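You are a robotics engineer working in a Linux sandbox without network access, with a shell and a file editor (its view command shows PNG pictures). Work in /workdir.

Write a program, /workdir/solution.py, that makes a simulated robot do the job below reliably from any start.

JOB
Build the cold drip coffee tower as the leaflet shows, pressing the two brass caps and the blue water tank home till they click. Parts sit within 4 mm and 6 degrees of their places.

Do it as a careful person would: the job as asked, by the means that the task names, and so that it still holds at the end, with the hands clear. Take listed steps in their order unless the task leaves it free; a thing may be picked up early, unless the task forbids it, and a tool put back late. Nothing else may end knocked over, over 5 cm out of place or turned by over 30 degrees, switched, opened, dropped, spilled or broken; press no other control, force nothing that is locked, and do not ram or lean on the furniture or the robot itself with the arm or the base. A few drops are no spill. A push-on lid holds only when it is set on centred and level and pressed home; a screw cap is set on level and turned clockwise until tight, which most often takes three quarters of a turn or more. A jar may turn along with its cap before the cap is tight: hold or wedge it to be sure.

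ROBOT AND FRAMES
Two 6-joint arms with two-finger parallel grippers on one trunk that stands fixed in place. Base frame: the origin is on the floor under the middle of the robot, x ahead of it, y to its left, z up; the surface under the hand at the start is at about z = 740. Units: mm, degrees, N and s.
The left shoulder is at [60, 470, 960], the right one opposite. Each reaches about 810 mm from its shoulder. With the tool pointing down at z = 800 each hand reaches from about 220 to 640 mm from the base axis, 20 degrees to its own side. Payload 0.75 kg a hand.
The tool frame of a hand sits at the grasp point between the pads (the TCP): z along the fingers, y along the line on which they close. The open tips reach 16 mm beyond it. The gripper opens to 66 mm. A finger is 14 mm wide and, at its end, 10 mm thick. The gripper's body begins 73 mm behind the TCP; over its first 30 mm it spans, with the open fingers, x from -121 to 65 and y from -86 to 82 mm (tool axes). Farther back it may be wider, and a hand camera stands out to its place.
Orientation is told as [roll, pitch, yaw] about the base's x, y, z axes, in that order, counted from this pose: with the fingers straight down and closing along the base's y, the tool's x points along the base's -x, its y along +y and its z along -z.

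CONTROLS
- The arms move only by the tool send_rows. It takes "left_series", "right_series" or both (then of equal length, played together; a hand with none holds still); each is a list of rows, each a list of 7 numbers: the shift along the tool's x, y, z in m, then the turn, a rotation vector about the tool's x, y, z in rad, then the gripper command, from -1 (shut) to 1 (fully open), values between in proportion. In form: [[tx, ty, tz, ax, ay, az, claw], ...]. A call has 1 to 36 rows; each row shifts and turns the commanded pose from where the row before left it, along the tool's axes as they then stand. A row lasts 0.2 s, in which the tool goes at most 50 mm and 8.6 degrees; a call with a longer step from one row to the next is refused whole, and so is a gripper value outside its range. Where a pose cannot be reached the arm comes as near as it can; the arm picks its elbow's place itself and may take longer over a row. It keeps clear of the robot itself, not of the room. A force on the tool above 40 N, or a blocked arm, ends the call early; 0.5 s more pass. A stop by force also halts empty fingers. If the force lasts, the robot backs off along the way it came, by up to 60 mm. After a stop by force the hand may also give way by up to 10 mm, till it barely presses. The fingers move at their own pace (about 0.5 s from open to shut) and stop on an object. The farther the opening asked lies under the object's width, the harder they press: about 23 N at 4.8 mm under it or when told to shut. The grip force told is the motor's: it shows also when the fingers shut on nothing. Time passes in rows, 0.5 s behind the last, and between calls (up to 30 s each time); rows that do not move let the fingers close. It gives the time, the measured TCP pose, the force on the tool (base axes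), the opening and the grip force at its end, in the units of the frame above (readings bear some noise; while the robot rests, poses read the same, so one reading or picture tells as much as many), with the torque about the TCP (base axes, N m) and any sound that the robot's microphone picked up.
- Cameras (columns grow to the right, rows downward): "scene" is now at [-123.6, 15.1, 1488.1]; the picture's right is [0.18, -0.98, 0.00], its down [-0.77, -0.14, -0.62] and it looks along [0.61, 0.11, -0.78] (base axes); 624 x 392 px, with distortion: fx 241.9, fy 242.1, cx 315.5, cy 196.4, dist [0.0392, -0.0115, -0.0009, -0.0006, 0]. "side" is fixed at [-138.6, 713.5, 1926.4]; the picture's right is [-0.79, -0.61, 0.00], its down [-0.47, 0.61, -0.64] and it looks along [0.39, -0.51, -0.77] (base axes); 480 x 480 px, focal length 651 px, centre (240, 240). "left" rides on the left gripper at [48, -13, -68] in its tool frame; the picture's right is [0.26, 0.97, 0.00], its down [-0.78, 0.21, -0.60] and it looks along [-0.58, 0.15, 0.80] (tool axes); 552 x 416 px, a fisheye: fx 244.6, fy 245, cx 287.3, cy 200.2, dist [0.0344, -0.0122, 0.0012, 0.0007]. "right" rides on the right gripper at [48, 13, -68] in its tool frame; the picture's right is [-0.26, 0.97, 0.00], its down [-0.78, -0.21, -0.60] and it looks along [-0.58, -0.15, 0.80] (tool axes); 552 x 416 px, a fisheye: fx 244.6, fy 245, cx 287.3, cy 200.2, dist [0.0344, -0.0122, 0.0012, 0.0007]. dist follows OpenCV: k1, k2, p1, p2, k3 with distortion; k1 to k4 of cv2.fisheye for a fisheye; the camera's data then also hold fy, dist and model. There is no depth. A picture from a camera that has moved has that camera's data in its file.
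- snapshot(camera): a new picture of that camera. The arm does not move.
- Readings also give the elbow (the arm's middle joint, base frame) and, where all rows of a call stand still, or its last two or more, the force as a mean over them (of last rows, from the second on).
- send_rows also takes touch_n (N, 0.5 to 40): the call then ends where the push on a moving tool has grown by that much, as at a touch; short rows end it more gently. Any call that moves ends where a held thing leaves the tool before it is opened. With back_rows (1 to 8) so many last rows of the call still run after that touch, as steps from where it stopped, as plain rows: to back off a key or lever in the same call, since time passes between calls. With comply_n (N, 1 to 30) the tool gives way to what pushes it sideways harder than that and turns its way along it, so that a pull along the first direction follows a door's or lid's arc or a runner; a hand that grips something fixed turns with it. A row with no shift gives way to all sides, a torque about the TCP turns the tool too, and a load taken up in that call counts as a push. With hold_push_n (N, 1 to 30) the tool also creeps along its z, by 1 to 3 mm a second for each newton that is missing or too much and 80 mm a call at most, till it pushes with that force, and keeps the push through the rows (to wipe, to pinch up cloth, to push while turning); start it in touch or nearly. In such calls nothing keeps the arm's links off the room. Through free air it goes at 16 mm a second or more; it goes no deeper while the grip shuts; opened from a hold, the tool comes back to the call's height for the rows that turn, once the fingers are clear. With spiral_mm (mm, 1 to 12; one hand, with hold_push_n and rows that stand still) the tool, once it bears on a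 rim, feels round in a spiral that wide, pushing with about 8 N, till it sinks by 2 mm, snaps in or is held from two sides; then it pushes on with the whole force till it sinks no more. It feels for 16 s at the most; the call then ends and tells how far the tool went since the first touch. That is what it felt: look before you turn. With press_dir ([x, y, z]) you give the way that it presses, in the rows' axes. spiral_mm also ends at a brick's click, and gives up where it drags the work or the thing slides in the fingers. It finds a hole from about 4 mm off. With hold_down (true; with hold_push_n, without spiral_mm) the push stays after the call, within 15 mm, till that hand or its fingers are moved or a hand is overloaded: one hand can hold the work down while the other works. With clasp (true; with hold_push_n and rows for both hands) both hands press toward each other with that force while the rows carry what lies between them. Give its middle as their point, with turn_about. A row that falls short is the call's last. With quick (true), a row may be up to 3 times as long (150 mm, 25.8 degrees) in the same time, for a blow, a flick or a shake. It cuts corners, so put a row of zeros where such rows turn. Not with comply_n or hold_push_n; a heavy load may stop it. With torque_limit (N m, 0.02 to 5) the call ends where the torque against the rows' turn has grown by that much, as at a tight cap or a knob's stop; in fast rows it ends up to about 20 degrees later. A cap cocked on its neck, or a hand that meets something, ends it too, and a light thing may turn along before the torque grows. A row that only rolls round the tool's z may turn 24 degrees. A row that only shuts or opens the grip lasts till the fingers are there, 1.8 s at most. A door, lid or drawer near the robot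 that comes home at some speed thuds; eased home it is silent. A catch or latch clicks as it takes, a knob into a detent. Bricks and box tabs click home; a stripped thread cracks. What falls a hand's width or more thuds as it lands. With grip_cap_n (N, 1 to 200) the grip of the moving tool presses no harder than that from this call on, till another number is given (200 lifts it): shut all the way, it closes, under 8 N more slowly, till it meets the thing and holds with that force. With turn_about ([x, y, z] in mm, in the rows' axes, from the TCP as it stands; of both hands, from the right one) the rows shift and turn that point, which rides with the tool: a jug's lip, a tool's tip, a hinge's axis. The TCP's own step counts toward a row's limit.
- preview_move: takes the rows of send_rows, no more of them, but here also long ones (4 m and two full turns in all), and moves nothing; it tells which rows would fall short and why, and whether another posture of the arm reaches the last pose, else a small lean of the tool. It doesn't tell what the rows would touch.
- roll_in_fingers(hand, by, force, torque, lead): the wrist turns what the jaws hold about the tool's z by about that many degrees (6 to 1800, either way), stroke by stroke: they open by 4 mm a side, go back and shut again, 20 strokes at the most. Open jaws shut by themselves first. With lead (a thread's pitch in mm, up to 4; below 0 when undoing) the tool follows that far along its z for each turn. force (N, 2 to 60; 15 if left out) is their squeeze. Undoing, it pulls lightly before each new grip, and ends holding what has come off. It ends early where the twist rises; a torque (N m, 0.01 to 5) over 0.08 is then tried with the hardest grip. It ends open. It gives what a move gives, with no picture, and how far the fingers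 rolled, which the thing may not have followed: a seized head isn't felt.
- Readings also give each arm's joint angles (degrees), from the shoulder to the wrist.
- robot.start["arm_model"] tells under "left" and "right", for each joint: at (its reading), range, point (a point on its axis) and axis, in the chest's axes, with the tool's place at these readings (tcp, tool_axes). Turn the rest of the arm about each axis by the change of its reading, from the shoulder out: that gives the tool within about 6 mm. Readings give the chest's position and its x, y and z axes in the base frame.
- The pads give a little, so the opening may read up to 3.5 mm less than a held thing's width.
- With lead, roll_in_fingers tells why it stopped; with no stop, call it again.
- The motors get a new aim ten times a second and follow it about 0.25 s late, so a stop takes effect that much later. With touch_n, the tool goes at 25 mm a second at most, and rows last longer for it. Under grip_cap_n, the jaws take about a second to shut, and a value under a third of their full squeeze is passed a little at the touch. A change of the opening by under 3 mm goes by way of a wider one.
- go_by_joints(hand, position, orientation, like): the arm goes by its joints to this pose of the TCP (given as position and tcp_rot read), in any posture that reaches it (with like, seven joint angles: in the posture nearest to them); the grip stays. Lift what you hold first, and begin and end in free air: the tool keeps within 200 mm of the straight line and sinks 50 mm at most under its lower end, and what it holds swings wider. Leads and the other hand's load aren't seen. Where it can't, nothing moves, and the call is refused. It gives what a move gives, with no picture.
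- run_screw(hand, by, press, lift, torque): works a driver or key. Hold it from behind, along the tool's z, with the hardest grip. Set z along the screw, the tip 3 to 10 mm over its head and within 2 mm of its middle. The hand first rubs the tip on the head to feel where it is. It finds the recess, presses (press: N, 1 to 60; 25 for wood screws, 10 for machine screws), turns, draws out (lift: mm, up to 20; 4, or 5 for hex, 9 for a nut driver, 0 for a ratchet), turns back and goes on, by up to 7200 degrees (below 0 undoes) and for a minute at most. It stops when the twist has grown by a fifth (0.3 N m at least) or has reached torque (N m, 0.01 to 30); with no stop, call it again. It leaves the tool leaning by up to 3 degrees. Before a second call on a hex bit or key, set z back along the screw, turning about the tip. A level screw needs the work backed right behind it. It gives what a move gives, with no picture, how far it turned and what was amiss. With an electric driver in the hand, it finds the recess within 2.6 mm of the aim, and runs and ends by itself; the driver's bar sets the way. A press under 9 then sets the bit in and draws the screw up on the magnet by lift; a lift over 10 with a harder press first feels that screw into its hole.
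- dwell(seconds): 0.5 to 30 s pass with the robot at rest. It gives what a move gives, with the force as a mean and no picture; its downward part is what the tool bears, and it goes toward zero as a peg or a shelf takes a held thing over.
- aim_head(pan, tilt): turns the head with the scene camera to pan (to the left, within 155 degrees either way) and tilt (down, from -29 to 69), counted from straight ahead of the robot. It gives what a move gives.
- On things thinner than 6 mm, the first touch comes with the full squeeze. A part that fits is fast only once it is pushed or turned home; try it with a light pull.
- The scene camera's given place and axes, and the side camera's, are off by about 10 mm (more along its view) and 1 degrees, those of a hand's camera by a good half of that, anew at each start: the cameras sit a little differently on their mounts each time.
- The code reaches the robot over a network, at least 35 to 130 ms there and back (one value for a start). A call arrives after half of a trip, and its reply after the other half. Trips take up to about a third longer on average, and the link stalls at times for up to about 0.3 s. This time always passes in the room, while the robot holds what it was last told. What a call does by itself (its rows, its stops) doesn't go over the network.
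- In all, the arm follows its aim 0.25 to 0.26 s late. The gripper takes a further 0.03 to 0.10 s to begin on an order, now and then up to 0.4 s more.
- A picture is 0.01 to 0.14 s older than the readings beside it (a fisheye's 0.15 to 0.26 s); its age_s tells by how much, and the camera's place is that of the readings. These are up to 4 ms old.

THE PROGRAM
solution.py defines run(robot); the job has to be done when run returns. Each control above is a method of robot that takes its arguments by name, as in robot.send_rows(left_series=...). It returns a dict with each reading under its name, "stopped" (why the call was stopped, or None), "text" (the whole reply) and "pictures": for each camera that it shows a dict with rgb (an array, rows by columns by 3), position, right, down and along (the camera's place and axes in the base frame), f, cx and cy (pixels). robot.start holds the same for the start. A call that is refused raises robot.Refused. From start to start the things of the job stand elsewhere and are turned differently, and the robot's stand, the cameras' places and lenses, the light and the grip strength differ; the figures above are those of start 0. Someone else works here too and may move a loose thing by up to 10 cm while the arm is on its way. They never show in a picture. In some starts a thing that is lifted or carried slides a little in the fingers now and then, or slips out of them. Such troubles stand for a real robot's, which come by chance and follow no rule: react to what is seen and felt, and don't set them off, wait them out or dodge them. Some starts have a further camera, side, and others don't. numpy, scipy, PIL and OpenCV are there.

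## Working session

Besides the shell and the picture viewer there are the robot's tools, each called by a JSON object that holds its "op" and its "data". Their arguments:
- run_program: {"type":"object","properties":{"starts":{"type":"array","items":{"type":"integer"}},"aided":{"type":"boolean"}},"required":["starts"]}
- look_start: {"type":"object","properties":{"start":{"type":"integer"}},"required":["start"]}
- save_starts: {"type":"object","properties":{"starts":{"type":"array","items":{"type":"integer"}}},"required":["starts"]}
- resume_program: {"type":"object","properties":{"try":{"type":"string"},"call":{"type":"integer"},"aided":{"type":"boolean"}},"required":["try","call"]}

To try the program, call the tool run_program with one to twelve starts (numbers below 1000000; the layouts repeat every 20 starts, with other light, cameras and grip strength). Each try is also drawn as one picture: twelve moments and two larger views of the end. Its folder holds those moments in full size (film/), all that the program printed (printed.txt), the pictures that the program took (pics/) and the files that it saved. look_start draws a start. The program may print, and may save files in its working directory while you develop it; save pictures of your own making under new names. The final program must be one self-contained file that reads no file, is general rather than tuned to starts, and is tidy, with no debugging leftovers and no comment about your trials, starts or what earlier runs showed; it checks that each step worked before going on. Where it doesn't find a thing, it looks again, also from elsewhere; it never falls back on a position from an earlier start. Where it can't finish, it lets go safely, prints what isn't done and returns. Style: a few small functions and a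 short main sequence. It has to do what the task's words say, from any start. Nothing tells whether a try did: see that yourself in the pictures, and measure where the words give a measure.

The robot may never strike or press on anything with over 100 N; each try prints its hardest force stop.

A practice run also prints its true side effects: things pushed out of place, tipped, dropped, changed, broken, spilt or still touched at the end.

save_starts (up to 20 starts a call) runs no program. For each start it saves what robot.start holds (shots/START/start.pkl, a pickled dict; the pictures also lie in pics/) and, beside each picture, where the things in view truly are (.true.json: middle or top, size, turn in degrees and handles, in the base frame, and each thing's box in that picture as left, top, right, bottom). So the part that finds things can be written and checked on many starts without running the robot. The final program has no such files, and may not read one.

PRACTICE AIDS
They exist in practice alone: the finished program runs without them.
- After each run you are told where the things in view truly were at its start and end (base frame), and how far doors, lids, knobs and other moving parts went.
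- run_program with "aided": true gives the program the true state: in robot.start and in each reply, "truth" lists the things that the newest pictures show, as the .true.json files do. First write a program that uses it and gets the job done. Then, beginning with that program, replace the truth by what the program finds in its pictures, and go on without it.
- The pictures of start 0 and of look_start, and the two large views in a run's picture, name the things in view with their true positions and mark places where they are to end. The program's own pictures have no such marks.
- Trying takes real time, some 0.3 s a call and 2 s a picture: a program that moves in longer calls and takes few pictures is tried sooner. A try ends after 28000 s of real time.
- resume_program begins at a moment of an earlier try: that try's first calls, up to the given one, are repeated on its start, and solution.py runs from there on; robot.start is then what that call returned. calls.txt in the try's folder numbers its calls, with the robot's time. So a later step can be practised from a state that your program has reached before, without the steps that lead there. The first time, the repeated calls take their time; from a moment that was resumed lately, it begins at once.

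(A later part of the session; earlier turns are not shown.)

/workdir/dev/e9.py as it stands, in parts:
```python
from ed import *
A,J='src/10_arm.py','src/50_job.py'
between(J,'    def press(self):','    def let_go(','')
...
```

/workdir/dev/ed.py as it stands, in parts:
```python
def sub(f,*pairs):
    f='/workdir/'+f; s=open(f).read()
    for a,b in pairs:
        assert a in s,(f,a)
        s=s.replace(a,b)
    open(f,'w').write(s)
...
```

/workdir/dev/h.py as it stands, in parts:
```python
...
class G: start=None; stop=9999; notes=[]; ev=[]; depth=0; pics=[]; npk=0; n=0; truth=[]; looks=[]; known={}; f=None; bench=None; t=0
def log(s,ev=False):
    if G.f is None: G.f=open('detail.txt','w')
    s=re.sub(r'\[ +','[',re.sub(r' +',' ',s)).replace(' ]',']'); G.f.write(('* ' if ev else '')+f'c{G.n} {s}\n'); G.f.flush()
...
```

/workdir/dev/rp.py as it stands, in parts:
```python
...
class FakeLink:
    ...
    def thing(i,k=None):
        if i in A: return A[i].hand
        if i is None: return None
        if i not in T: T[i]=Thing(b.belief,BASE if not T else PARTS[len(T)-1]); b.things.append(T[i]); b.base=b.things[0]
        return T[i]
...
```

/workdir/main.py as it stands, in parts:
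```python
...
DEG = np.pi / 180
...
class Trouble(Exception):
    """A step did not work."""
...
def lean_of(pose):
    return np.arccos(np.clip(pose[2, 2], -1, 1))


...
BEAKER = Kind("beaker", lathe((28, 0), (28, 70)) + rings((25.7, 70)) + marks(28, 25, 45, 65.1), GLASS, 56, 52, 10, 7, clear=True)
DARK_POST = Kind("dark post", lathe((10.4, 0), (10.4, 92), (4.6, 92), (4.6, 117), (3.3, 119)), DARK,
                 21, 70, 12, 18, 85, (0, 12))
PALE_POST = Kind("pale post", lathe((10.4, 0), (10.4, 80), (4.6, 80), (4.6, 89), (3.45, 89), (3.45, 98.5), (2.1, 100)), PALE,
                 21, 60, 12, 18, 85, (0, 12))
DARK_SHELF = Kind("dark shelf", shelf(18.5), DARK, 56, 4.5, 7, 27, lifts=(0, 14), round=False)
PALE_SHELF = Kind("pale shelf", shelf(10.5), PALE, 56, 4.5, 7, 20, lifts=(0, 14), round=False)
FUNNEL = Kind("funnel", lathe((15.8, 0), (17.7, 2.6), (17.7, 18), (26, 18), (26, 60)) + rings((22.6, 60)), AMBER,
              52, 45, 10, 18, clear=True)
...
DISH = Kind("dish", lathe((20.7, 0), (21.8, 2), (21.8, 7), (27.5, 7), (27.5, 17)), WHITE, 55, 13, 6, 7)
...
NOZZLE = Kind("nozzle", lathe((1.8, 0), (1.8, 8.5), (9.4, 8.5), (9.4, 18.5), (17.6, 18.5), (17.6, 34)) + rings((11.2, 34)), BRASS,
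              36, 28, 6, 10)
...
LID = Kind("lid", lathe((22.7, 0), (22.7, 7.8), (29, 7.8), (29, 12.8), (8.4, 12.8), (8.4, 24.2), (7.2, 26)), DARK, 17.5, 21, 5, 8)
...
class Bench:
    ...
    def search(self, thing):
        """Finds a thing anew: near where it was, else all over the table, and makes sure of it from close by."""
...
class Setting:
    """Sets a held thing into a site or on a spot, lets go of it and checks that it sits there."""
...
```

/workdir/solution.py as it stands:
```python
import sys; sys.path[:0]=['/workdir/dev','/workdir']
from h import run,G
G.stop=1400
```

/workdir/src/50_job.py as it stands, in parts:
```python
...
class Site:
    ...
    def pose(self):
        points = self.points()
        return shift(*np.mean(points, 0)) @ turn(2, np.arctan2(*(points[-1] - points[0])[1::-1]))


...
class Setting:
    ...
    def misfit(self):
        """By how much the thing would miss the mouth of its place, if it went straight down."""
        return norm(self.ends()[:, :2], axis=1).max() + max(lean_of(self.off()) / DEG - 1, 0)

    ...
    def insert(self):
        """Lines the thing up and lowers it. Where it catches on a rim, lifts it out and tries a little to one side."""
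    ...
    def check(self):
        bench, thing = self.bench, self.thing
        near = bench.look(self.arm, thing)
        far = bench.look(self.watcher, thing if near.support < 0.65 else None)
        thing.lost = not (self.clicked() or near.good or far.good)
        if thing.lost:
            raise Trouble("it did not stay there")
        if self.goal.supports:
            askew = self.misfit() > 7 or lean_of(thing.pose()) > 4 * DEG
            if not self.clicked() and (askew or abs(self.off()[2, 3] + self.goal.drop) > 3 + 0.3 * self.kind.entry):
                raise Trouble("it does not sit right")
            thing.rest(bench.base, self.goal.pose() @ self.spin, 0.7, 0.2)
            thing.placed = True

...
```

```bash
cd /workdir/dev; cat > /tmp/c.py <<'EOF'
import re,glob,collections,numpy as np
D=collections.defaultdict(list)
for f in glob.glob('/workdir/runs/04[02679]_start*/detail.txt'):
    L=[l for l in open(f) if re.search(r'L\d+ check',l)]
    for a,b in zip(L[::2],L[1::2]):
        g=[re.search(r'/[\d.]+ ([a-z ]+) (-?[\d.]+)/(\d+) d.* lean ([\d.]+)/(\d+) foot (-?\d+).* mis ([\d.]+)',x) for x in(a,b)]
        if not all(g) or int(g[1][6])<10: continue
        D[g[0][1]].append((float(g[0][4]),float(g[1][4]),int(g[1][5]),float(g[1][7]),f.split('/')[-2]))
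for k,v in D.items():
    A=np.array([x[:4] for x in v]); print(f'{k:11} n{len(v)} est lean',np.percentile(A[:,1],[50,90,98]).round(1),'true',np.percentile(A[:,2],[50,90,100]),'mis',np.percentile(A[:,3],[50,90,98]).round(1),[x for x in v if x[1]>1.8 or x[2]>2])
EOF
python3 /tmp/c.py
```

```text
beaker      n54 est lean [0.4 0.9 1.3] true [0. 0. 0.] mis [1.2 1.8 3.2] [(0.3, 6.0, 0, 19.8, '049_start404')]
dark post   n106 est lean [0.6 1.3 1.5] true [0. 0. 0.] mis [1.  2.  2.7] []
dark shelf  n53 est lean [0.3 0.4 0.6] true [0. 0. 0.] mis [0.8 1.5 1.9] []
funnel      n54 est lean [0.6 1.  1.4] true [0. 0. 0.] mis [1.4 2.5 3.2] []
filter      n53 est lean [0.7 1.1 1.4] true [0. 0. 0.] mis [1.2 1.6 2.3] []
dish        n53 est lean [0.4 1.  1.3] true [0. 0. 0.] mis [0.9 1.5 2. ] [(1.9, 2.2, 0, 4.6, '042_start317')]
pale post   n106 est lean [0.5 1.1 1.7] true [0. 0. 0.] mis [0.6 1.2 2.2] []
pale shelf  n52 est lean [0.4 0.6 0.8] true [0. 0. 0.] mis [1.  1.6 2. ] []
cap         n104 est lean [0.4 1.1 3.1] true [0. 0. 0.] mis [0.5 1.2 3.6] [(0.3, 40.7, 0, 39.9, '047_start350'), (2.4, 2.4, 0, 2.0, '040_start290'), (0.9, 3.1, 0, 3.7, '047_start347'), (0.4, 37.0, 0, 48.4, '047_start334')]
nozzle      n51 est lean [0.4 0.8 1.6] true [0. 0. 0.] mis [0.8 1.4 2.4] [(0.4, 2.0, 0, 3.6, '047_start349')]
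tank        n51 est lean [0.4 0.8 1.4] true [0. 0. 0.] mis [0.6 1.2 1.9] [(0.5, 7.2, 0, 11.1, '049_start424')]
lid         n51 est lean [0.4 0.8 1.6] true [0. 0. 8.] mis [0.9 1.4 1.6] [(2.2, 2.6, 8, 3.9, '046_start335')]
```

```bash
cd /workdir/dev; cat x_flip.py; cat > /tmp/e5.py <<'EOF'
import sys; sys.path.insert(0,'/workdir/dev')
from ed import *
sub('src/50_job.py',("""            askew = self.misfit() > 7 or lean_of(thing.pose()) > 4 * DEG
""","""            askew = self.misfit() > 7 or lean_of(thing.pose()) > (2 if self.kind is LID else 4) * DEG
"""))
EOF
python3 /tmp/e5.py; cd ..; python3 build.py; cat tr.py | head -20; cat src/08_shapes.py
```

```text
import h
from h import *
def upturn(b,kind):
    th=[t for t in b.things if t.kind is kind and not t.placed][0]; radius,low,_,high=kind.barrel; taken=replace(kind,pinch=(3*low+high)/4,tilt=180)
    lying=shift(0,0,radius)@turn(1,np.pi/2)@shift(0,0,-taken.pinch)
    def plan(th):
        obs=b.obstacles(th); S=free_spots(b.arms,kind,b.table,obs)[:3]
        if lean_of(th.pose())<70*DEG: return cheapest(plan_carry(b.arms,kind,th.pose(),Spot(s.place@turn(2,y*DEG)@lying),obs) for s in S for y in range(0,360,45))
        return cheapest(plan_carry(b.arms,taken,th.pose(),Spot(s.place@shift(0,0,kind.height)@turn(1,np.pi)),obs) for s in S)
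    for _ in range(4):
        if lean_of(th.pose())>150*DEG: break
        main.bring(b,[th],plan); log(f'X {kind.name} '+vs(th),True)
    return th
import json,glob,pickle
def truth(s):
    out={}
    for f in glob.glob(f'/workdir/shots/{s}/pics/*.true.json'):
        for t in json.load(open(f))['things']:
            out[(t['name'],tuple(t['centre']))]=t
    return [out[k] for k in sorted(out)]
if __name__=='__main__':
  for s in range(20):
    d=pickle.load(open(f'shots/{s}/start.pkl','rb'))
    print('==',s,d['left_position'],d['right_position'],d['head pan, tilt'],d['chest position'],list(d['pictures']),d['pictures']['scene']['position'])
    for t in truth(s): print('  ',t['name'][:20].ljust(20),[int(v) for v in t['centre']],[int(v) for v in t['size']],int(t['yaw']),t['tilt'])
# ---------------------------------------------------------------- shapes

class Hull:
    """A convex solid, as the planes that bound it."""

    def __init__(self, corners):
        self.corners = np.array(corners, float)
        self.planes = np.unique(ConvexHull(self.corners).equations.round(5), axis=0).astype(np.float32)
        self.middle = (self.corners.min(0) + self.corners.max(0)) / 2

    def heights(self, points):
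        """How far rows of points lie outside each plane: (planes, points)."""
        return self.planes[:, :3] @ np.float32(points).T + self.planes[:, 3:]

    @cache
    def skin(self, step):
        """Points all over the surface, at most a step apart."""
        points = []
        for face in self.corners[ConvexHull(self.corners).simplices]:
            count = int(norm(face - np.roll(face, 1, 0), axis=1).max() / step * 2) + 1
            points += [np.array([i, j, count - i - j]) @ face / count for i in range(count + 1) for j in range(count + 1 - i)]
        points = np.vstack([self.corners, points])
        return points[np.unique(np.round(points / step), axis=0, return_index=True)[1]]

    def hides(self, points, eye, grow):
        """Which points lie behind the solid, grown by so much."""
        near, far = self.heights([eye]) - grow, self.heights(points) - grow
        share = near / np.where(near == far, 1e-9, near - far)
        enter = np.where(near > 0, np.where(far < 0, share, 2), 0).max(0)
        leave = np.where((far > 0) & (near <= 0), share, 1).min(0)
        return enter < leave


@dataclass
class Shape:
    """Solids, and the straight edges, rings (x, radius, z) and turned walls (x, r0, z0, r1, z1) that show."""
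    hulls: tuple = ()
    edges: tuple = ()
    rings: tuple = ()
    walls: tuple = ()

    def __add__(self, other):
        return Shape(self.hulls + other.hulls, self.edges + other.edges, self.rings + other.rings, self.walls + other.walls)

    @cached_property
    def corners(self):
        return np.vstack([hull.corners for hull in self.hulls])

    @cached_property
    def balls(self):
        """Middle and radius of a ball round each solid."""
        return np.array([(*hull.middle, norm(hull.corners - hull.middle, axis=1).max()) for hull in self.hulls])

    def outline(self, eye, step):
        """Points along all lines that could show from eye, and the lines' directions there."""
        lines = list(self.edges)
        for x, r0, z0, r1, z1 in self.walls:
            graze = (r0 + (r1 - r0) * (eye[2] - z0) / (z1 - z0)) / np.hypot(eye[0] - x, eye[1])
            for side in (-1, 1) if abs(graze) < 1 else ():
                angle = np.arctan2(eye[1], eye[0] - x) + side * np.arccos(graze)
                lines.append([(x + r * np.cos(angle), r * np.sin(angle), z) for r, z in ((r0, z0), (r1, z1))])
        starts, ends = np.array(lines, float).reshape(-1, 2, 3).transpose(1, 0, 2)
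        line, share = divide(np.int32(norm(ends - starts, axis=1) / step))
        spans = (ends - starts)[line]
        circles = np.array(self.rings, float).reshape(-1, 3)
        ring, angle = divide(np.maximum(np.int32(2 * np.pi * circles[:, 1] / step), 4))
        (x, radius, z), cos, sin = circles[ring].T, np.cos(2 * np.pi * angle), np.sin(2 * np.pi * angle)
        return (np.vstack([starts[line] + share[:, None] * spans, np.array([x + radius * cos, radius * sin, z]).T]),
                np.vstack([spans / norm(spans, axis=1, keepdims=True), np.array([-sin, cos, 0 * z]).T]))


def divide(counts):
    """Divides some lines into so many pieces each: the line of every piece, and how far along it its middle lies."""
    line = np.repeat(np.arange(len(counts)), counts)
    return line, (np.cumsum(counts)[line] - np.arange(len(line)) - 0.5) / counts[line]


def lathe(*profile, x=0):
    """A turned shape from its (radius, height) corners, bottom first."""
    walls = tuple((x, *a, *b) for a, b in zip(profile, profile[1:]) if b[1] > a[1])
    angles = np.arange(16) * np.pi / 8
    hulls = tuple(Hull([(x + r * np.cos(a), r * np.sin(a), z) for r, z in ((r0, z0), (r1, z1)) for a in angles])
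                  for _, r0, z0, r1, z1 in walls)
    return Shape(hulls, (), tuple((x, r, z) for r, z in profile), walls)


def rings(*circles, x=0):
    return Shape(rings=tuple((x, r, z) for r, z in circles))


def prism(bottom, top):
    """The solid between two outlines with as many corners each."""
    edges = [pair for face in (bottom, top) for pair in zip(face, face[1:] + face[:1])] + list(zip(bottom, top))
    return Shape((Hull(bottom + top),), tuple(edges))


def block(xs, ys, zs):
    corners = [(xs[0], ys[0]), (xs[1], ys[0]), (xs[1], ys[1]), (xs[0], ys[1])]
    return prism(*([(x, y, z) for x, y in corners] for z in zs))


def slab(length, width, low, high):
    return block((-length / 2, length / 2), (-width / 2, width / 2), (low, high))
```

```bash
cd /workdir; cat > dev/s_redo.py <<'EOF'
import sys,os,re; sys.path[:0]=['/workdir/dev','/workdir']
import h
from h import *
G.stop=1900
N=int((re.findall(r'start(\d+)',os.getcwd()) or [0])[-1])
todo=[BEAKER,DARK_POST,DARK_SHELF,FUNNEL,DISH,PALE_POST,PALE_SHELF,NOZZLE,LID] if N%20 in (1,2,7,15) else [LID]
_check=Setting.check
def check(s):
    _check(s)
    if s.thing.placed and s.kind in todo:
        todo.remove(s.kind); s.thing.placed=False; raise Trouble('forced redo')
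Setting.check=check
log(f'cwd {os.getcwd()} {N}')
EOF
cp dev/s_redo.py solution.py; head -3 runs/049_start404/detail.txt
```

```text
c5 L0 tour l j0.0/0.0 
c5 find base 0.39 [443.9 -149.2 760.9] tilt 0 views 1
c7 L1 tour l j5.9/2.2 base:0.86
```

{"op": "run_program", "data": {"starts": [401,402,407,415,403,405,408,409,410,411], "aided": true}}

```text
start 401: the program ran to its end; ended at 1641 s after 997 calls; force stops 0; side effects: none; picture: runs/050_start401/film.png
truly, at the start (base frame, mm): coffee tower base middle [369.0, 48.0, 759.0], turned -89.0 degrees; dark tower post middle [684.0, 284.0, 811.0], turned -115.0 degrees; pale tower post middle [635.0, 179.0, 802.0], turned -115.0 degrees; dark tower post middle [660.0, 232.0, 811.0], turned -115.0 degrees; pale tower post middle [611.0, 127.0, 802.0], turned -115.0 degrees; dark tower shelf middle [472.0, -329.0, 758.0], turned -85.0 degrees; pale tower shelf middle [561.0, -321.0, 758.0], turned -85.0 degrees; small glass beaker middle [395.0, -154.0, 775.0], turned -90.0 degrees; amber coffee funnel middle [586.0, 22.0, 770.0], turned 172.0 degrees; steel filter disc middle [379.0, 245.0, 754.0], turned -4.0 degrees; white drip dish middle [314.0, -152.0, 748.0], turned -92.0 degrees; brass drip nozzle middle [502.0, -97.0, 757.0], turned 140.0 degrees; wooden tank lid middle [482.0, 254.0, 753.0], turned 80.0 degrees; brass post cap middle [530.0, 79.0, 750.0], turned 172.0 degrees; brass post cap middle [493.0, -153.0, 750.0], turned 77.0 degrees; blue water tank middle [287.0, -288.0, 776.0], turned -41.0 degrees
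truly, at the end (base frame, mm): coffee tower base middle [369.0, 48.0, 759.0], turned -89.0 degrees; dark tower post middle [368.0, 120.0, 819.0], turned 178.0 degrees; pale tower post middle [368.0, 119.0, 911.0], turned -110.0 degrees; dark tower post middle [370.0, -24.0, 819.0], turned -148.0 degrees; pale tower post middle [371.0, -24.0, 911.0], turned -148.0 degrees; dark tower shelf middle [370.0, 48.0, 856.0], turned -89.0 degrees; pale tower shelf middle [369.0, 48.0, 945.0], turned -89.0 degrees; small glass beaker middle [368.0, 48.0, 795.0], turned -67.0 degrees; amber coffee funnel middle [369.0, 48.0, 873.0], turned 146.0 degrees; steel filter disc middle [368.0, 48.0, 880.0], turned -18.0 degrees; white drip dish middle [368.0, 47.0, 904.0], turned -95.0 degrees; brass drip nozzle middle [368.0, 49.0, 948.0], turned 136.0 degrees; wooden tank lid middle [369.0, 48.0, 1033.0], turned 51.0 degrees; brass post cap middle [368.0, 119.0, 960.0], turned 173.0 degrees; brass post cap middle [371.0, -24.0, 960.0], turned 96.0 degrees; blue water tank middle [368.0, 49.0, 991.0], turned 87.0 degrees

start 402: the program ran to its end; ended at 1704 s after 1052 calls; force stops 0; side effects: none; picture: runs/050_start402/film.png
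truly, at the start (base frame, mm): coffee tower base middle [536.0, -26.0, 759.0], turned 87.0 degrees; dark tower post middle [664.0, 318.0, 811.0], turned -90.0 degrees; pale tower post middle [663.0, 202.0, 802.0], turned -90.0 degrees; dark tower post middle [663.0, 260.0, 811.0], turned -90.0 degrees; pale tower post middle [662.0, 144.0, 802.0], turned -90.0 degrees; dark tower shelf middle [480.0, -345.0, 758.0], turned -87.0 degrees; pale tower shelf middle [570.0, -340.0, 758.0], turned -87.0 degrees; small glass beaker middle [429.0, 243.0, 775.0], turned -88.0 degrees; amber coffee funnel middle [509.0, 401.0, 770.0], turned 64.0 degrees; steel filter disc middle [413.0, 79.0, 754.0], turned 26.0 degrees; white drip dish middle [407.0, -48.0, 748.0], turned -135.0 degrees; brass drip nozzle middle [304.0, -147.0, 757.0], turned -41.0 degrees; wooden tank lid middle [325.0, 264.0, 753.0], turned -134.0 degrees; brass post cap middle [421.0, -188.0, 750.0], turned -24.0 degrees; brass post cap middle [325.0, -378.0, 750.0], turned 104.0 degrees; blue water tank middle [287.0, -66.0, 776.0], turned -26.0 degrees
truly, at the end (base frame, mm): coffee tower base middle [536.0, -26.0, 759.0], turned 87.0 degrees; dark tower post middle [533.0, -98.0, 819.0], turned -66.0 degrees; pale tower post middle [533.0, -98.0, 911.0], turned -85.0 degrees; dark tower post middle [540.0, 46.0, 819.0], turned -100.0 degrees; pale tower post middle [541.0, 46.0, 911.0], turned -106.0 degrees; dark tower shelf middle [537.0, -26.0, 856.0], turned 86.0 degrees; pale tower shelf middle [537.0, -26.0, 945.0], turned -93.0 degrees; small glass beaker middle [536.0, -25.0, 795.0], turned -13.0 degrees; amber coffee funnel middle [537.0, -25.0, 873.0], turned 115.0 degrees; steel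 filter disc middle [537.0, -26.0, 880.0], turned 4.0 degrees; white drip dish middle [538.0, -25.0, 904.0], turned 180.0 degrees; brass drip nozzle middle [537.0, -26.0, 948.0], turned -143.0 degrees; wooden tank lid middle [537.0, -25.0, 1033.0], turned -31.0 degrees; brass post cap middle [533.0, -98.0, 960.0], turned -43.0 degrees; brass post cap middle [541.0, 46.0, 960.0], turned -161.0 degrees; blue water tank middle [537.0, -26.0, 991.0], turned -145.0 degrees

start 407: the program ran to its end; ended at 1698 s after 1071 calls; force stops 0; side effects: none; picture: runs/050_start407/film.png
truly, at the start (base frame, mm): coffee tower base middle [457.0, -102.0, 759.0], turned -162.0 degrees; dark tower post middle [485.0, 223.0, 811.0], turned -125.0 degrees; pale tower post middle [419.0, 128.0, 802.0], turned -125.0 degrees; dark tower post middle [452.0, 175.0, 811.0], turned -125.0 degrees; pale tower post middle [386.0, 80.0, 802.0], turned -125.0 degrees; dark tower shelf middle [496.0, -371.0, 758.0], turned -92.0 degrees; pale tower shelf middle [586.0, -374.0, 758.0], turned -92.0 degrees; small glass beaker middle [598.0, 172.0, 775.0], turned -78.0 degrees; amber coffee funnel middle [296.0, -33.0, 770.0], turned 93.0 degrees; steel filter disc middle [578.0, 358.0, 754.0], turned 108.0 degrees; white drip dish middle [638.0, 61.0, 748.0], turned -53.0 degrees; brass drip nozzle middle [302.0, -421.0, 757.0], turned -179.0 degrees; wooden tank lid middle [410.0, 324.0, 753.0], turned 91.0 degrees; brass post cap middle [427.0, 11.0, 750.0], turned 162.0 degrees; brass post cap middle [558.0, 55.0, 750.0], turned 35.0 degrees; blue water tank middle [391.0, -484.0, 776.0], turned 73.0 degrees
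truly, at the end (base frame, mm): coffee tower base middle [457.0, -102.0, 759.0], turned -162.0 degrees; dark tower post middle [389.0, -125.0, 819.0], turned -61.0 degrees; pale tower post middle [526.0, -80.0, 911.0], turned -161.0 degrees; dark tower post middle [526.0, -80.0, 819.0], turned -57.0 degrees; pale tower post middle [389.0, -124.0, 911.0], turned -132.0 degrees; dark tower shelf middle [458.0, -102.0, 856.0], turned -162.0 degrees; pale tower shelf middle [458.0, -103.0, 945.0], turned -162.0 degrees; small glass beaker middle [458.0, -103.0, 795.0], turned -83.0 degrees; amber coffee funnel middle [457.0, -102.0, 873.0], turned 45.0 degrees; steel filter disc middle [456.0, -103.0, 880.0], turned 9.0 degrees; white drip dish middle [458.0, -102.0, 904.0], turned -75.0 degrees; brass drip nozzle middle [459.0, -102.0, 948.0], turned -142.0 degrees; wooden tank lid middle [459.0, -102.0, 1033.0], turned -178.0 degrees; brass post cap middle [389.0, -124.0, 960.0], turned -147.0 degrees; brass post cap middle [526.0, -80.0, 960.0], turned 62.0 degrees; blue water tank middle [459.0, -102.0, 991.0], turned 119.0 degrees

start 415: the program ran to its end; ended at 1534 s after 950 calls; force stops 0; side effects: none; picture: runs/050_start415/film.png
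truly, at the start (base frame, mm): coffee tower base middle [476.0, -115.0, 759.0], turned -89.0 degrees; dark tower post middle [509.0, 332.0, 811.0], turned -73.0 degrees; pale tower post middle [542.0, 221.0, 802.0], turned -73.0 degrees; dark tower post middle [525.0, 277.0, 811.0], turned -73.0 degrees; pale tower post middle [558.0, 166.0, 802.0], turned -73.0 degrees; dark tower shelf middle [489.0, -374.0, 758.0], turned -91.0 degrees; pale tower shelf middle [579.0, -376.0, 758.0], turned -91.0 degrees; small glass beaker middle [357.0, 126.0, 775.0], turned 83.0 degrees; amber coffee funnel middle [544.0, 40.0, 770.0], turned 17.0 degrees; steel filter disc middle [398.0, 41.0, 754.0], turned -168.0 degrees; white drip dish middle [695.0, 205.0, 748.0], turned -155.0 degrees; brass drip nozzle middle [336.0, -147.0, 757.0], turned 15.0 degrees; wooden tank lid middle [454.0, 424.0, 753.0], turned 78.0 degrees; brass post cap middle [340.0, -207.0, 750.0], turned 48.0 degrees; brass post cap middle [289.0, -361.0, 750.0], turned -148.0 degrees; blue water tank middle [395.0, -476.0, 776.0], turned -13.0 degrees
truly, at the end (base frame, mm): coffee tower base middle [476.0, -115.0, 759.0], turned -89.0 degrees; dark tower post middle [476.0, -43.0, 819.0], turned -97.0 degrees; pale tower post middle [476.0, -42.0, 911.0], turned -78.0 degrees; dark tower post middle [478.0, -186.0, 819.0], turned -115.0 degrees; pale tower post middle [478.0, -186.0, 911.0], turned -114.0 degrees; dark tower shelf middle [477.0, -115.0, 856.0], turned -89.0 degrees; pale tower shelf middle [477.0, -115.0, 945.0], turned -89.0 degrees; small glass beaker middle [477.0, -114.0, 795.0], turned 59.0 degrees; amber coffee funnel middle [478.0, -115.0, 873.0], turned 22.0 degrees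; steel filter disc middle [478.0, -115.0, 880.0], turned -150.0 degrees; white drip dish middle [478.0, -116.0, 904.0], turned -177.0 degrees; brass drip nozzle middle [477.0, -115.0, 948.0], turned 56.0 degrees; wooden tank lid middle [477.0, -115.0, 1033.0], turned 165.0 degrees; brass post cap middle [476.0, -42.0, 960.0], turned -26.0 degrees; brass post cap middle [478.0, -186.0, 960.0], turned -137.0 degrees; blue water tank middle [477.0, -115.0, 991.0], turned 27.0 degrees

start 403: the program ran to its end; ended at 1039 s after 628 calls; force stops 0; side effects: none; picture: runs/050_start403/film.png
truly, at the start (base frame, mm): coffee tower base middle [431.0, -85.0, 759.0], turned 108.0 degrees; dark tower post middle [579.0, 371.0, 811.0], turned -119.0 degrees; pale tower post middle [523.0, 269.0, 802.0], turned -119.0 degrees; dark tower post middle [551.0, 320.0, 811.0], turned -119.0 degrees; pale tower post middle [496.0, 218.0, 802.0], turned -119.0 degrees; dark tower shelf middle [469.0, -317.0, 758.0], turned -96.0 degrees; pale tower shelf middle [558.0, -326.0, 758.0], turned -96.0 degrees; small glass beaker middle [482.0, 103.0, 775.0], turned 5.0 degrees; amber coffee funnel middle [340.0, 415.0, 770.0], turned -98.0 degrees; steel filter disc middle [312.0, 279.0, 754.0], turned -18.0 degrees; white drip dish middle [386.0, 276.0, 748.0], turned 95.0 degrees; brass drip nozzle middle [291.0, 4.0, 757.0], turned 1.0 degrees; wooden tank lid middle [333.0, 170.0, 753.0], turned 106.0 degrees; brass post cap middle [588.0, -44.0, 750.0], turned 158.0 degrees; brass post cap middle [595.0, -92.0, 750.0], turned 96.0 degrees; blue water tank middle [365.0, -487.0, 776.0], turned -175.0 degrees
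truly, at the end (base frame, mm): coffee tower base middle [431.0, -85.0, 759.0], turned 108.0 degrees; dark tower post middle [409.0, -17.0, 819.0], turned -106.0 degrees; pale tower post middle [409.0, -17.0, 911.0], turned -109.0 degrees; dark tower post middle [453.0, -154.0, 819.0], turned -62.0 degrees; pale tower post middle [454.0, -154.0, 911.0], turned -34.0 degrees; dark tower shelf middle [432.0, -85.0, 856.0], turned -72.0 degrees; pale tower shelf middle [431.0, -85.0, 945.0], turned -72.0 degrees; small glass beaker middle [431.0, -85.0, 795.0], turned -32.0 degrees; amber coffee funnel middle [433.0, -85.0, 873.0], turned -36.0 degrees; steel filter disc middle [433.0, -85.0, 880.0], turned 63.0 degrees; white drip dish middle [433.0, -86.0, 904.0], turned 178.0 degrees; brass drip nozzle middle [431.0, -85.0, 948.0], turned 1.0 degrees; wooden tank lid middle [432.0, -85.0, 1033.0], turned 87.0 degrees; brass post cap middle [454.0, -154.0, 960.0], turned 124.0 degrees; brass post cap middle [409.0, -17.0, 960.0], turned 69.0 degrees; blue water tank middle [431.0, -85.0, 991.0], turned -123.0 degrees

start 405: the program ran to its end; ended at 1330 s after 767 calls; force stops 0; side effects: none; picture: runs/050_start405/film.png
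truly, at the start (base frame, mm): coffee tower base middle [481.0, -160.0, 759.0], turned 177.0 degrees; dark tower post middle [692.0, 313.0, 811.0], turned -119.0 degrees; pale tower post middle [636.0, 212.0, 802.0], turned -119.0 degrees; dark tower post middle [664.0, 263.0, 811.0], turned -119.0 degrees; pale tower post middle [608.0, 161.0, 802.0], turned -119.0 degrees; dark tower shelf middle [496.0, -399.0, 758.0], turned -79.0 degrees; pale tower shelf middle [584.0, -381.0, 758.0], turned -79.0 degrees; small glass beaker middle [642.0, 23.0, 775.0], turned -4.0 degrees; amber coffee funnel middle [384.0, 60.0, 770.0], turned 152.0 degrees; steel filter disc middle [401.0, 212.0, 754.0], turned -42.0 degrees; white drip dish middle [488.0, 74.0, 748.0], turned 22.0 degrees; brass drip nozzle middle [306.0, -277.0, 757.0], turned -122.0 degrees; wooden tank lid middle [464.0, 297.0, 753.0], turned 67.0 degrees; brass post cap middle [318.0, -137.0, 750.0], turned 56.0 degrees; brass post cap middle [412.0, -13.0, 750.0], turned 51.0 degrees; blue water tank middle [349.0, -477.0, 776.0], turned 12.0 degrees
truly, at the end (base frame, mm): coffee tower base middle [481.0, -160.0, 759.0], turned 177.0 degrees; dark tower post middle [409.0, -156.0, 819.0], turned -105.0 degrees; pale tower post middle [553.0, -164.0, 911.0], turned 172.0 degrees; dark tower post middle [553.0, -163.0, 819.0], turned -129.0 degrees; pale tower post middle [409.0, -156.0, 911.0], turned 156.0 degrees; dark tower shelf middle [481.0, -159.0, 856.0], turned -3.0 degrees; pale tower shelf middle [481.0, -161.0, 945.0], turned -3.0 degrees; small glass beaker middle [481.0, -161.0, 795.0], turned -42.0 degrees; amber coffee funnel middle [482.0, -158.0, 873.0], turned 113.0 degrees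; steel filter disc middle [482.0, -159.0, 880.0], turned -76.0 degrees; white drip dish middle [482.0, -159.0, 904.0], turned 12.0 degrees; brass drip nozzle middle [481.0, -160.0, 948.0], turned -94.0 degrees; wooden tank lid middle [481.0, -159.0, 1033.0], turned 3.0 degrees; brass post cap middle [553.0, -163.0, 960.0], turned 41.0 degrees; brass post cap middle [409.0, -156.0, 960.0], turned 34.0 degrees; blue water tank middle [481.0, -160.0, 991.0], turned 56.0 degrees

start 408: the program ran to its end; ended at 1103 s after 657 calls; force stops 0; side effects: none; picture: runs/050_start408/film.png
truly, at the start (base frame, mm): coffee tower base middle [420.0, -103.0, 759.0], turned 82.0 degrees; dark tower post middle [616.0, 314.0, 811.0], turned -74.0 degrees; pale tower post middle [648.0, 202.0, 802.0], turned -74.0 degrees; dark tower post middle [632.0, 258.0, 811.0], turned -74.0 degrees; pale tower post middle [663.0, 146.0, 802.0], turned -74.0 degrees; dark tower shelf middle [485.0, -367.0, 758.0], turned -96.0 degrees; pale tower shelf middle [575.0, -376.0, 758.0], turned -96.0 degrees; small glass beaker middle [365.0, 147.0, 775.0], turned 152.0 degrees; amber coffee funnel middle [397.0, 331.0, 770.0], turned 145.0 degrees; steel filter disc middle [377.0, 55.0, 754.0], turned 123.0 degrees; white drip dish middle [465.0, 206.0, 748.0], turned -13.0 degrees; brass drip nozzle middle [309.0, -119.0, 757.0], turned 59.0 degrees; wooden tank lid middle [561.0, 46.0, 753.0], turned 178.0 degrees; brass post cap middle [341.0, -488.0, 750.0], turned -37.0 degrees; brass post cap middle [564.0, -28.0, 750.0], turned 150.0 degrees; blue water tank middle [291.0, -296.0, 776.0], turned -40.0 degrees
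truly, at the end (base frame, mm): coffee tower base middle [420.0, -103.0, 759.0], turned 82.0 degrees; dark tower post middle [410.0, -175.0, 819.0], turned -45.0 degrees; pale tower post middle [410.0, -175.0, 911.0], turned -62.0 degrees; dark tower post middle [431.0, -32.0, 819.0], turned -101.0 degrees; pale tower post middle [431.0, -33.0, 911.0], turned -102.0 degrees; dark tower shelf middle [420.0, -103.0, 856.0], turned -98.0 degrees; pale tower shelf middle [420.0, -104.0, 945.0], turned -98.0 degrees; small glass beaker middle [419.0, -103.0, 795.0], turned 66.0 degrees; amber coffee funnel middle [420.0, -103.0, 873.0], turned 6.0 degrees; steel filter disc middle [420.0, -103.0, 880.0], turned 159.0 degrees; white drip dish middle [420.0, -104.0, 904.0], turned -143.0 degrees; brass drip nozzle middle [420.0, -105.0, 948.0], turned -97.0 degrees; wooden tank lid middle [420.0, -106.0, 1033.0], turned -162.0 degrees; brass post cap middle [410.0, -175.0, 960.0], turned 7.0 degrees; brass post cap middle [431.0, -33.0, 960.0], turned 75.0 degrees; blue water tank middle [420.0, -105.0, 991.0], turned -31.0 degrees

start 409: the program ran to its end; ended at 1115 s after 653 calls; force stops 0; side effects: none; picture: runs/050_start409/film.png
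truly, at the start (base frame, mm): coffee tower base middle [473.0, -77.0, 759.0], turned -179.0 degrees; dark tower post middle [384.0, 205.0, 811.0], turned -89.0 degrees; pale tower post middle [387.0, 89.0, 802.0], turned -89.0 degrees; dark tower post middle [386.0, 147.0, 811.0], turned -89.0 degrees; pale tower post middle [389.0, 31.0, 802.0], turned -89.0 degrees; dark tower shelf middle [457.0, -480.0, 758.0], turned -97.0 degrees; pale tower shelf middle [546.0, -490.0, 758.0], turned -97.0 degrees; small glass beaker middle [283.0, 196.0, 775.0], turned 116.0 degrees; amber coffee funnel middle [306.0, 54.0, 770.0], turned -128.0 degrees; steel filter disc middle [437.0, 328.0, 754.0], turned -37.0 degrees; white drip dish middle [616.0, 188.0, 748.0], turned -97.0 degrees; brass drip nozzle middle [533.0, -222.0, 757.0], turned 171.0 degrees; wooden tank lid middle [264.0, -69.0, 753.0], turned 73.0 degrees; brass post cap middle [295.0, -181.0, 750.0], turned 147.0 degrees; brass post cap middle [402.0, -335.0, 750.0], turned 92.0 degrees; blue water tank middle [428.0, -264.0, 776.0], turned -16.0 degrees
truly, at the end (base frame, mm): coffee tower base middle [473.0, -77.0, 759.0], turned -179.0 degrees; dark tower post middle [545.0, -76.0, 819.0], turned 8.0 degrees; pale tower post middle [401.0, -77.0, 911.0], turned -100.0 degrees; dark tower post middle [401.0, -78.0, 819.0], turned -86.0 degrees; pale tower post middle [546.0, -76.0, 911.0], turned -84.0 degrees; dark tower shelf middle [474.0, -76.0, 856.0], turned -179.0 degrees; pale tower shelf middle [474.0, -76.0, 945.0], turned 0.0 degrees; small glass beaker middle [473.0, -76.0, 795.0], turned 148.0 degrees; amber coffee funnel middle [475.0, -75.0, 873.0], turned -136.0 degrees; steel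 filter disc middle [474.0, -76.0, 880.0], turned -77.0 degrees; white drip dish middle [475.0, -75.0, 904.0], turned -123.0 degrees; brass drip nozzle middle [473.0, -77.0, 948.0], turned 101.0 degrees; wooden tank lid middle [473.0, -78.0, 1033.0], turned 18.0 degrees; brass post cap middle [401.0, -77.0, 960.0], turned 126.0 degrees; brass post cap middle [546.0, -76.0, 960.0], turned 22.0 degrees; blue water tank middle [473.0, -77.0, 991.0], turned -3.0 degrees

start 410: the program ran to its end; ended at 1008 s after 606 calls; force stops 0; side effects: none; picture: runs/050_start410/film.png
truly, at the start (base frame, mm): coffee tower base middle [384.0, -84.0, 759.0], turned 34.0 degrees; dark tower post middle [570.0, 326.0, 811.0], turned -90.0 degrees; pale tower post middle [570.0, 210.0, 802.0], turned -90.0 degrees; dark tower post middle [570.0, 268.0, 811.0], turned -90.0 degrees; pale tower post middle [570.0, 152.0, 802.0], turned -90.0 degrees; dark tower shelf middle [503.0, -358.0, 758.0], turned -89.0 degrees; pale tower shelf middle [593.0, -357.0, 758.0], turned -89.0 degrees; small glass beaker middle [379.0, 316.0, 775.0], turned 123.0 degrees; amber coffee funnel middle [365.0, 129.0, 770.0], turned -30.0 degrees; steel filter disc middle [451.0, 99.0, 754.0], turned -20.0 degrees; white drip dish middle [547.0, 81.0, 748.0], turned 88.0 degrees; brass drip nozzle middle [485.0, -225.0, 757.0], turned 165.0 degrees; wooden tank lid middle [676.0, 200.0, 753.0], turned 129.0 degrees; brass post cap middle [564.0, -11.0, 750.0], turned -91.0 degrees; brass post cap middle [350.0, -224.0, 750.0], turned 23.0 degrees; blue water tank middle [329.0, -361.0, 776.0], turned 105.0 degrees
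truly, at the end (base frame, mm): coffee tower base middle [384.0, -84.0, 759.0], turned 34.0 degrees; dark tower post middle [443.0, -44.0, 819.0], turned -150.0 degrees; pale tower post middle [443.0, -44.0, 911.0], turned -121.0 degrees; dark tower post middle [324.0, -125.0, 819.0], turned -97.0 degrees; pale tower post middle [325.0, -124.0, 911.0], turned -106.0 degrees; dark tower shelf middle [384.0, -84.0, 856.0], turned -146.0 degrees; pale tower shelf middle [383.0, -84.0, 945.0], turned -146.0 degrees; small glass beaker middle [385.0, -84.0, 795.0], turned 154.0 degrees; amber coffee funnel middle [384.0, -85.0, 873.0], turned -49.0 degrees; steel filter disc middle [383.0, -86.0, 880.0], turned -21.0 degrees; white drip dish middle [385.0, -84.0, 904.0], turned 34.0 degrees; brass drip nozzle middle [383.0, -83.0, 948.0], turned -175.0 degrees; wooden tank lid middle [383.0, -83.0, 1033.0], turned 104.0 degrees; brass post cap middle [325.0, -124.0, 960.0], turned -102.0 degrees; brass post cap middle [443.0, -44.0, 960.0], turned 18.0 degrees; blue water tank middle [383.0, -83.0, 991.0], turned 140.0 degrees

start 411: the program ran to its end; ended at 1082 s after 645 calls; force stops 0; side effects: none; picture: runs/050_start411/film.png
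truly, at the start (base frame, mm): coffee tower base middle [431.0, -59.0, 759.0], turned 176.0 degrees; dark tower post middle [666.0, 286.0, 811.0], turned -106.0 degrees; pale tower post middle [634.0, 174.0, 802.0], turned -106.0 degrees; dark tower post middle [650.0, 230.0, 811.0], turned -106.0 degrees; pale tower post middle [618.0, 119.0, 802.0], turned -106.0 degrees; dark tower shelf middle [538.0, -414.0, 758.0], turned -90.0 degrees; pale tower shelf middle [628.0, -415.0, 758.0], turned -90.0 degrees; small glass beaker middle [618.0, -138.0, 775.0], turned 136.0 degrees; amber coffee funnel middle [392.0, 388.0, 770.0], turned 90.0 degrees; steel filter disc middle [483.0, 352.0, 754.0], turned 35.0 degrees; white drip dish middle [592.0, -13.0, 748.0], turned -21.0 degrees; brass drip nozzle middle [450.0, -249.0, 757.0], turned -76.0 degrees; wooden tank lid middle [470.0, 184.0, 753.0], turned 73.0 degrees; brass post cap middle [402.0, -183.0, 750.0], turned 104.0 degrees; brass post cap middle [451.0, -169.0, 750.0], turned -67.0 degrees; blue water tank middle [628.0, -228.0, 776.0], turned -101.0 degrees
truly, at the end (base frame, mm): coffee tower base middle [431.0, -59.0, 759.0], turned 176.0 degrees; dark tower post middle [503.0, -64.0, 819.0], turned -114.0 degrees; pale tower post middle [503.0, -64.0, 911.0], turned -111.0 degrees; dark tower post middle [359.0, -54.0, 819.0], turned -103.0 degrees; pale tower post middle [360.0, -54.0, 911.0], turned -130.0 degrees; dark tower shelf middle [431.0, -59.0, 856.0], turned 176.0 degrees; pale tower shelf middle [431.0, -59.0, 945.0], turned 176.0 degrees; small glass beaker middle [430.0, -59.0, 795.0], turned -154.0 degrees; amber coffee funnel middle [431.0, -59.0, 873.0], turned 136.0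 degrees; steel filter disc middle [431.0, -59.0, 880.0], turned 69.0 degrees; white drip dish middle [432.0, -59.0, 904.0], turned -34.0 degrees; brass drip nozzle middle [430.0, -59.0, 948.0], turned -55.0 degrees; wooden tank lid middle [430.0, -59.0, 1033.0], turned 148.0 degrees; brass post cap middle [360.0, -54.0, 960.0], turned 133.0 degrees; brass post cap middle [503.0, -64.0, 960.0], turned -59.0 degrees; blue water tank middle [430.0, -59.0, 991.0], turned -74.0 degrees
```

```bash
cd /workdir; cp -r src src_050; grep '^\*' runs/050*/detail.txt | grep -v -e "forced redo" -e "found " -e END | sed 's|runs/050_start||; s|/detail.txt:\*||' | cut -c1-170 | head -50; grep -c snap runs/050*/detail.txt | cut -d: -f2 | xargs; cd dev; export OPENBLAS_NUM_THREADS=1; python3 st.py 050 | tail -20; python3 fe.py 049,050 | tail -16
```

```text
401 c877 MOVED tank [287. -288. 776.] -> [314. -327. 776.] tilt 0
401 c877 PRINT tank: it is not where it was
402 c276 L117 seat r j0.2/0.0 dark post 0.77/319 d16.3/12.8 e[-1.2 -6.5 0.3] lean 13.2/14 foot 20 off [7.6 15.8 2.4] mis 29.7 op 19.7 F[0. -0. 6.]
402 c281 PRINT dark post: it does not sit right
405 c247 MOVED funnel [384. 60. 770.] -> [382. 150. 770.] tilt 0
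405 c247 PRINT funnel: it is not where it was
409 c290 MOVED dish [616. 188. 748.] -> [711. 218. 748.] tilt 0
409 c290 PRINT dish: it is not where it was
415 c187 L75 change_view r j0.3/0.1 dark post 0.77/382 d10.3/2.5 e[4.4 1.4 -0.3] lean 2.7/3 foot 49 off [2.7 -1.6 30.3] mis 4.8 op 19.5 F[0. -1. 2.]
415 c488 L192 take l j1.1/0.3 pale post 0.70/299 d10.4/0.6 e[1.3 2.9 1.1] lean 0.3/1 foot 49 rel [5.4 -0. 7.6] [-0.2 -0.5 -0.2] op 19.6 F[-2. 0. -7.]
415 c686 MOVED cap [340. -207. 750.] -> [300. -276. 750.] tilt 0
415 c686 PRINT cap: it is not where it was
3 3 3 3 3 3 3 3 3 3
beaker       n 14 take calls 12 set calls 21 max 27 attempts [14] pre [0.4 0.6] post [0.8 1.4]
dark post    n 25 take calls 12 set calls 23 max 96 attempts [23  1  0  0  0  0  1] pre [0.5 0.7] post [0.7 3.1]
dark shelf   n 14 take calls 12 set calls 23 max 28 attempts [14] pre [0.5 0.8] post [1.  1.7]
funnel       n 14 take calls 12 set calls 18 max 24 attempts [14] pre [0.4 0.7] post [0.6 1. ]
filter       n 10 take calls 11 set calls 20 max 34 attempts [10] pre [0.6 0.9] post [0.7 1.1]
dish         n 14 take calls 13 set calls 21 max 34 attempts [14] pre [0.4 1.1] post [0.7 1.2]
pale post    n 24 take calls 11 set calls 20 max 34 attempts [24] pre [0.4 0.8] post [0.7 1.1]
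pale shelf   n 14 take calls 11 set calls 36 max 74 attempts [14] pre [0.4 0.6] post [0.6 0.9]
cap          n 20 take calls 12 set calls 24 max 36 attempts [20] pre [0.4 0.6] post [0.8 1.2]
nozzle       n 14 take calls 11 set calls 21 max 28 attempts [14] pre [0.5 0.7] post [0.6 1.1]
tank         n 10 take calls 11 set calls 24 max 29 attempts [10] pre [0.4 0.5] post [0.6 0.8]
lid          n 20 take calls 12 set calls 19 max 34 attempts [20] pre [0.5 0.7] post [1.  1.5]
cap*         n  1 take calls 12 set calls 18 max 18 attempts [1] pre [0.8 0.8] post [1. 1.]
dark post*   n  2 take calls 11 set calls 18 max 19 attempts [2] pre [0.4 0.4] post [2.  2.8]
filter*      n  3 take calls 13 set calls 23 max 32 attempts [3] pre [0.5 0.7] post [0.6 1.1]
pale post*   n  2 take calls 11 set calls 18 max 18 attempts [2] pre [0.7 0.8] post [1.  1.4]
lid*         n  1 take calls 12 set calls 17 max 17 attempts [1] pre [0.2 0.2] post [1.1 1.1]
dish*        n  1 take calls 12 set calls 17 max 17 attempts [1] pre [0.7 0.7] post [0.5 0.5]
beaker      n18 from base mean 1.0 top [1.4 1.4 1.4 1.4] from parent mean 1.0 top [1.4 1.4 1.4 1.4] tilt max 0
dark shelf  n18 from base mean 0.8 top [1.  1.  1.4 1.4] from parent mean 0.8 top [1.  1.  1.4 1.4] tilt max 0
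funnel      n18 from base mean 1.1 top [2.  2.  2.2 2.8] from parent mean 0.9 top [1.  1.  1.4 1.4] tilt max 0
filter      n18 from base mean 1.3 top [2.2 2.2 2.2 2.2] from parent mean 1.0 top [1.4 1.4 2.  2.2] tilt max 0
dish        n18 from base mean 1.6 top [2.2 2.2 2.2 2.8] from parent mean 1.0 top [1.  1.4 1.4 1.4] tilt max 0
pale shelf  n18 from base mean 0.6 top [1.  1.4 1.4 1.4] from parent mean 0.6 top [1.  1.4 1.4 1.4] tilt max 0
nozzle      n18 from base mean 0.9 top [1.4 1.4 2.  2. ] from parent mean 0.6 top [1.  1.4 1.4 1.4] tilt max 0
tank        n18 from base mean 0.9 top [1.4 1.4 2.  2. ] from parent mean 0.1 top [0. 0. 0. 1.] tilt max 0
lid         n18 from base mean 1.3 top [2.  2.2 2.2 3. ] from parent mean 0.8 top [1.4 1.4 1.4 1.4] tilt max 0
```

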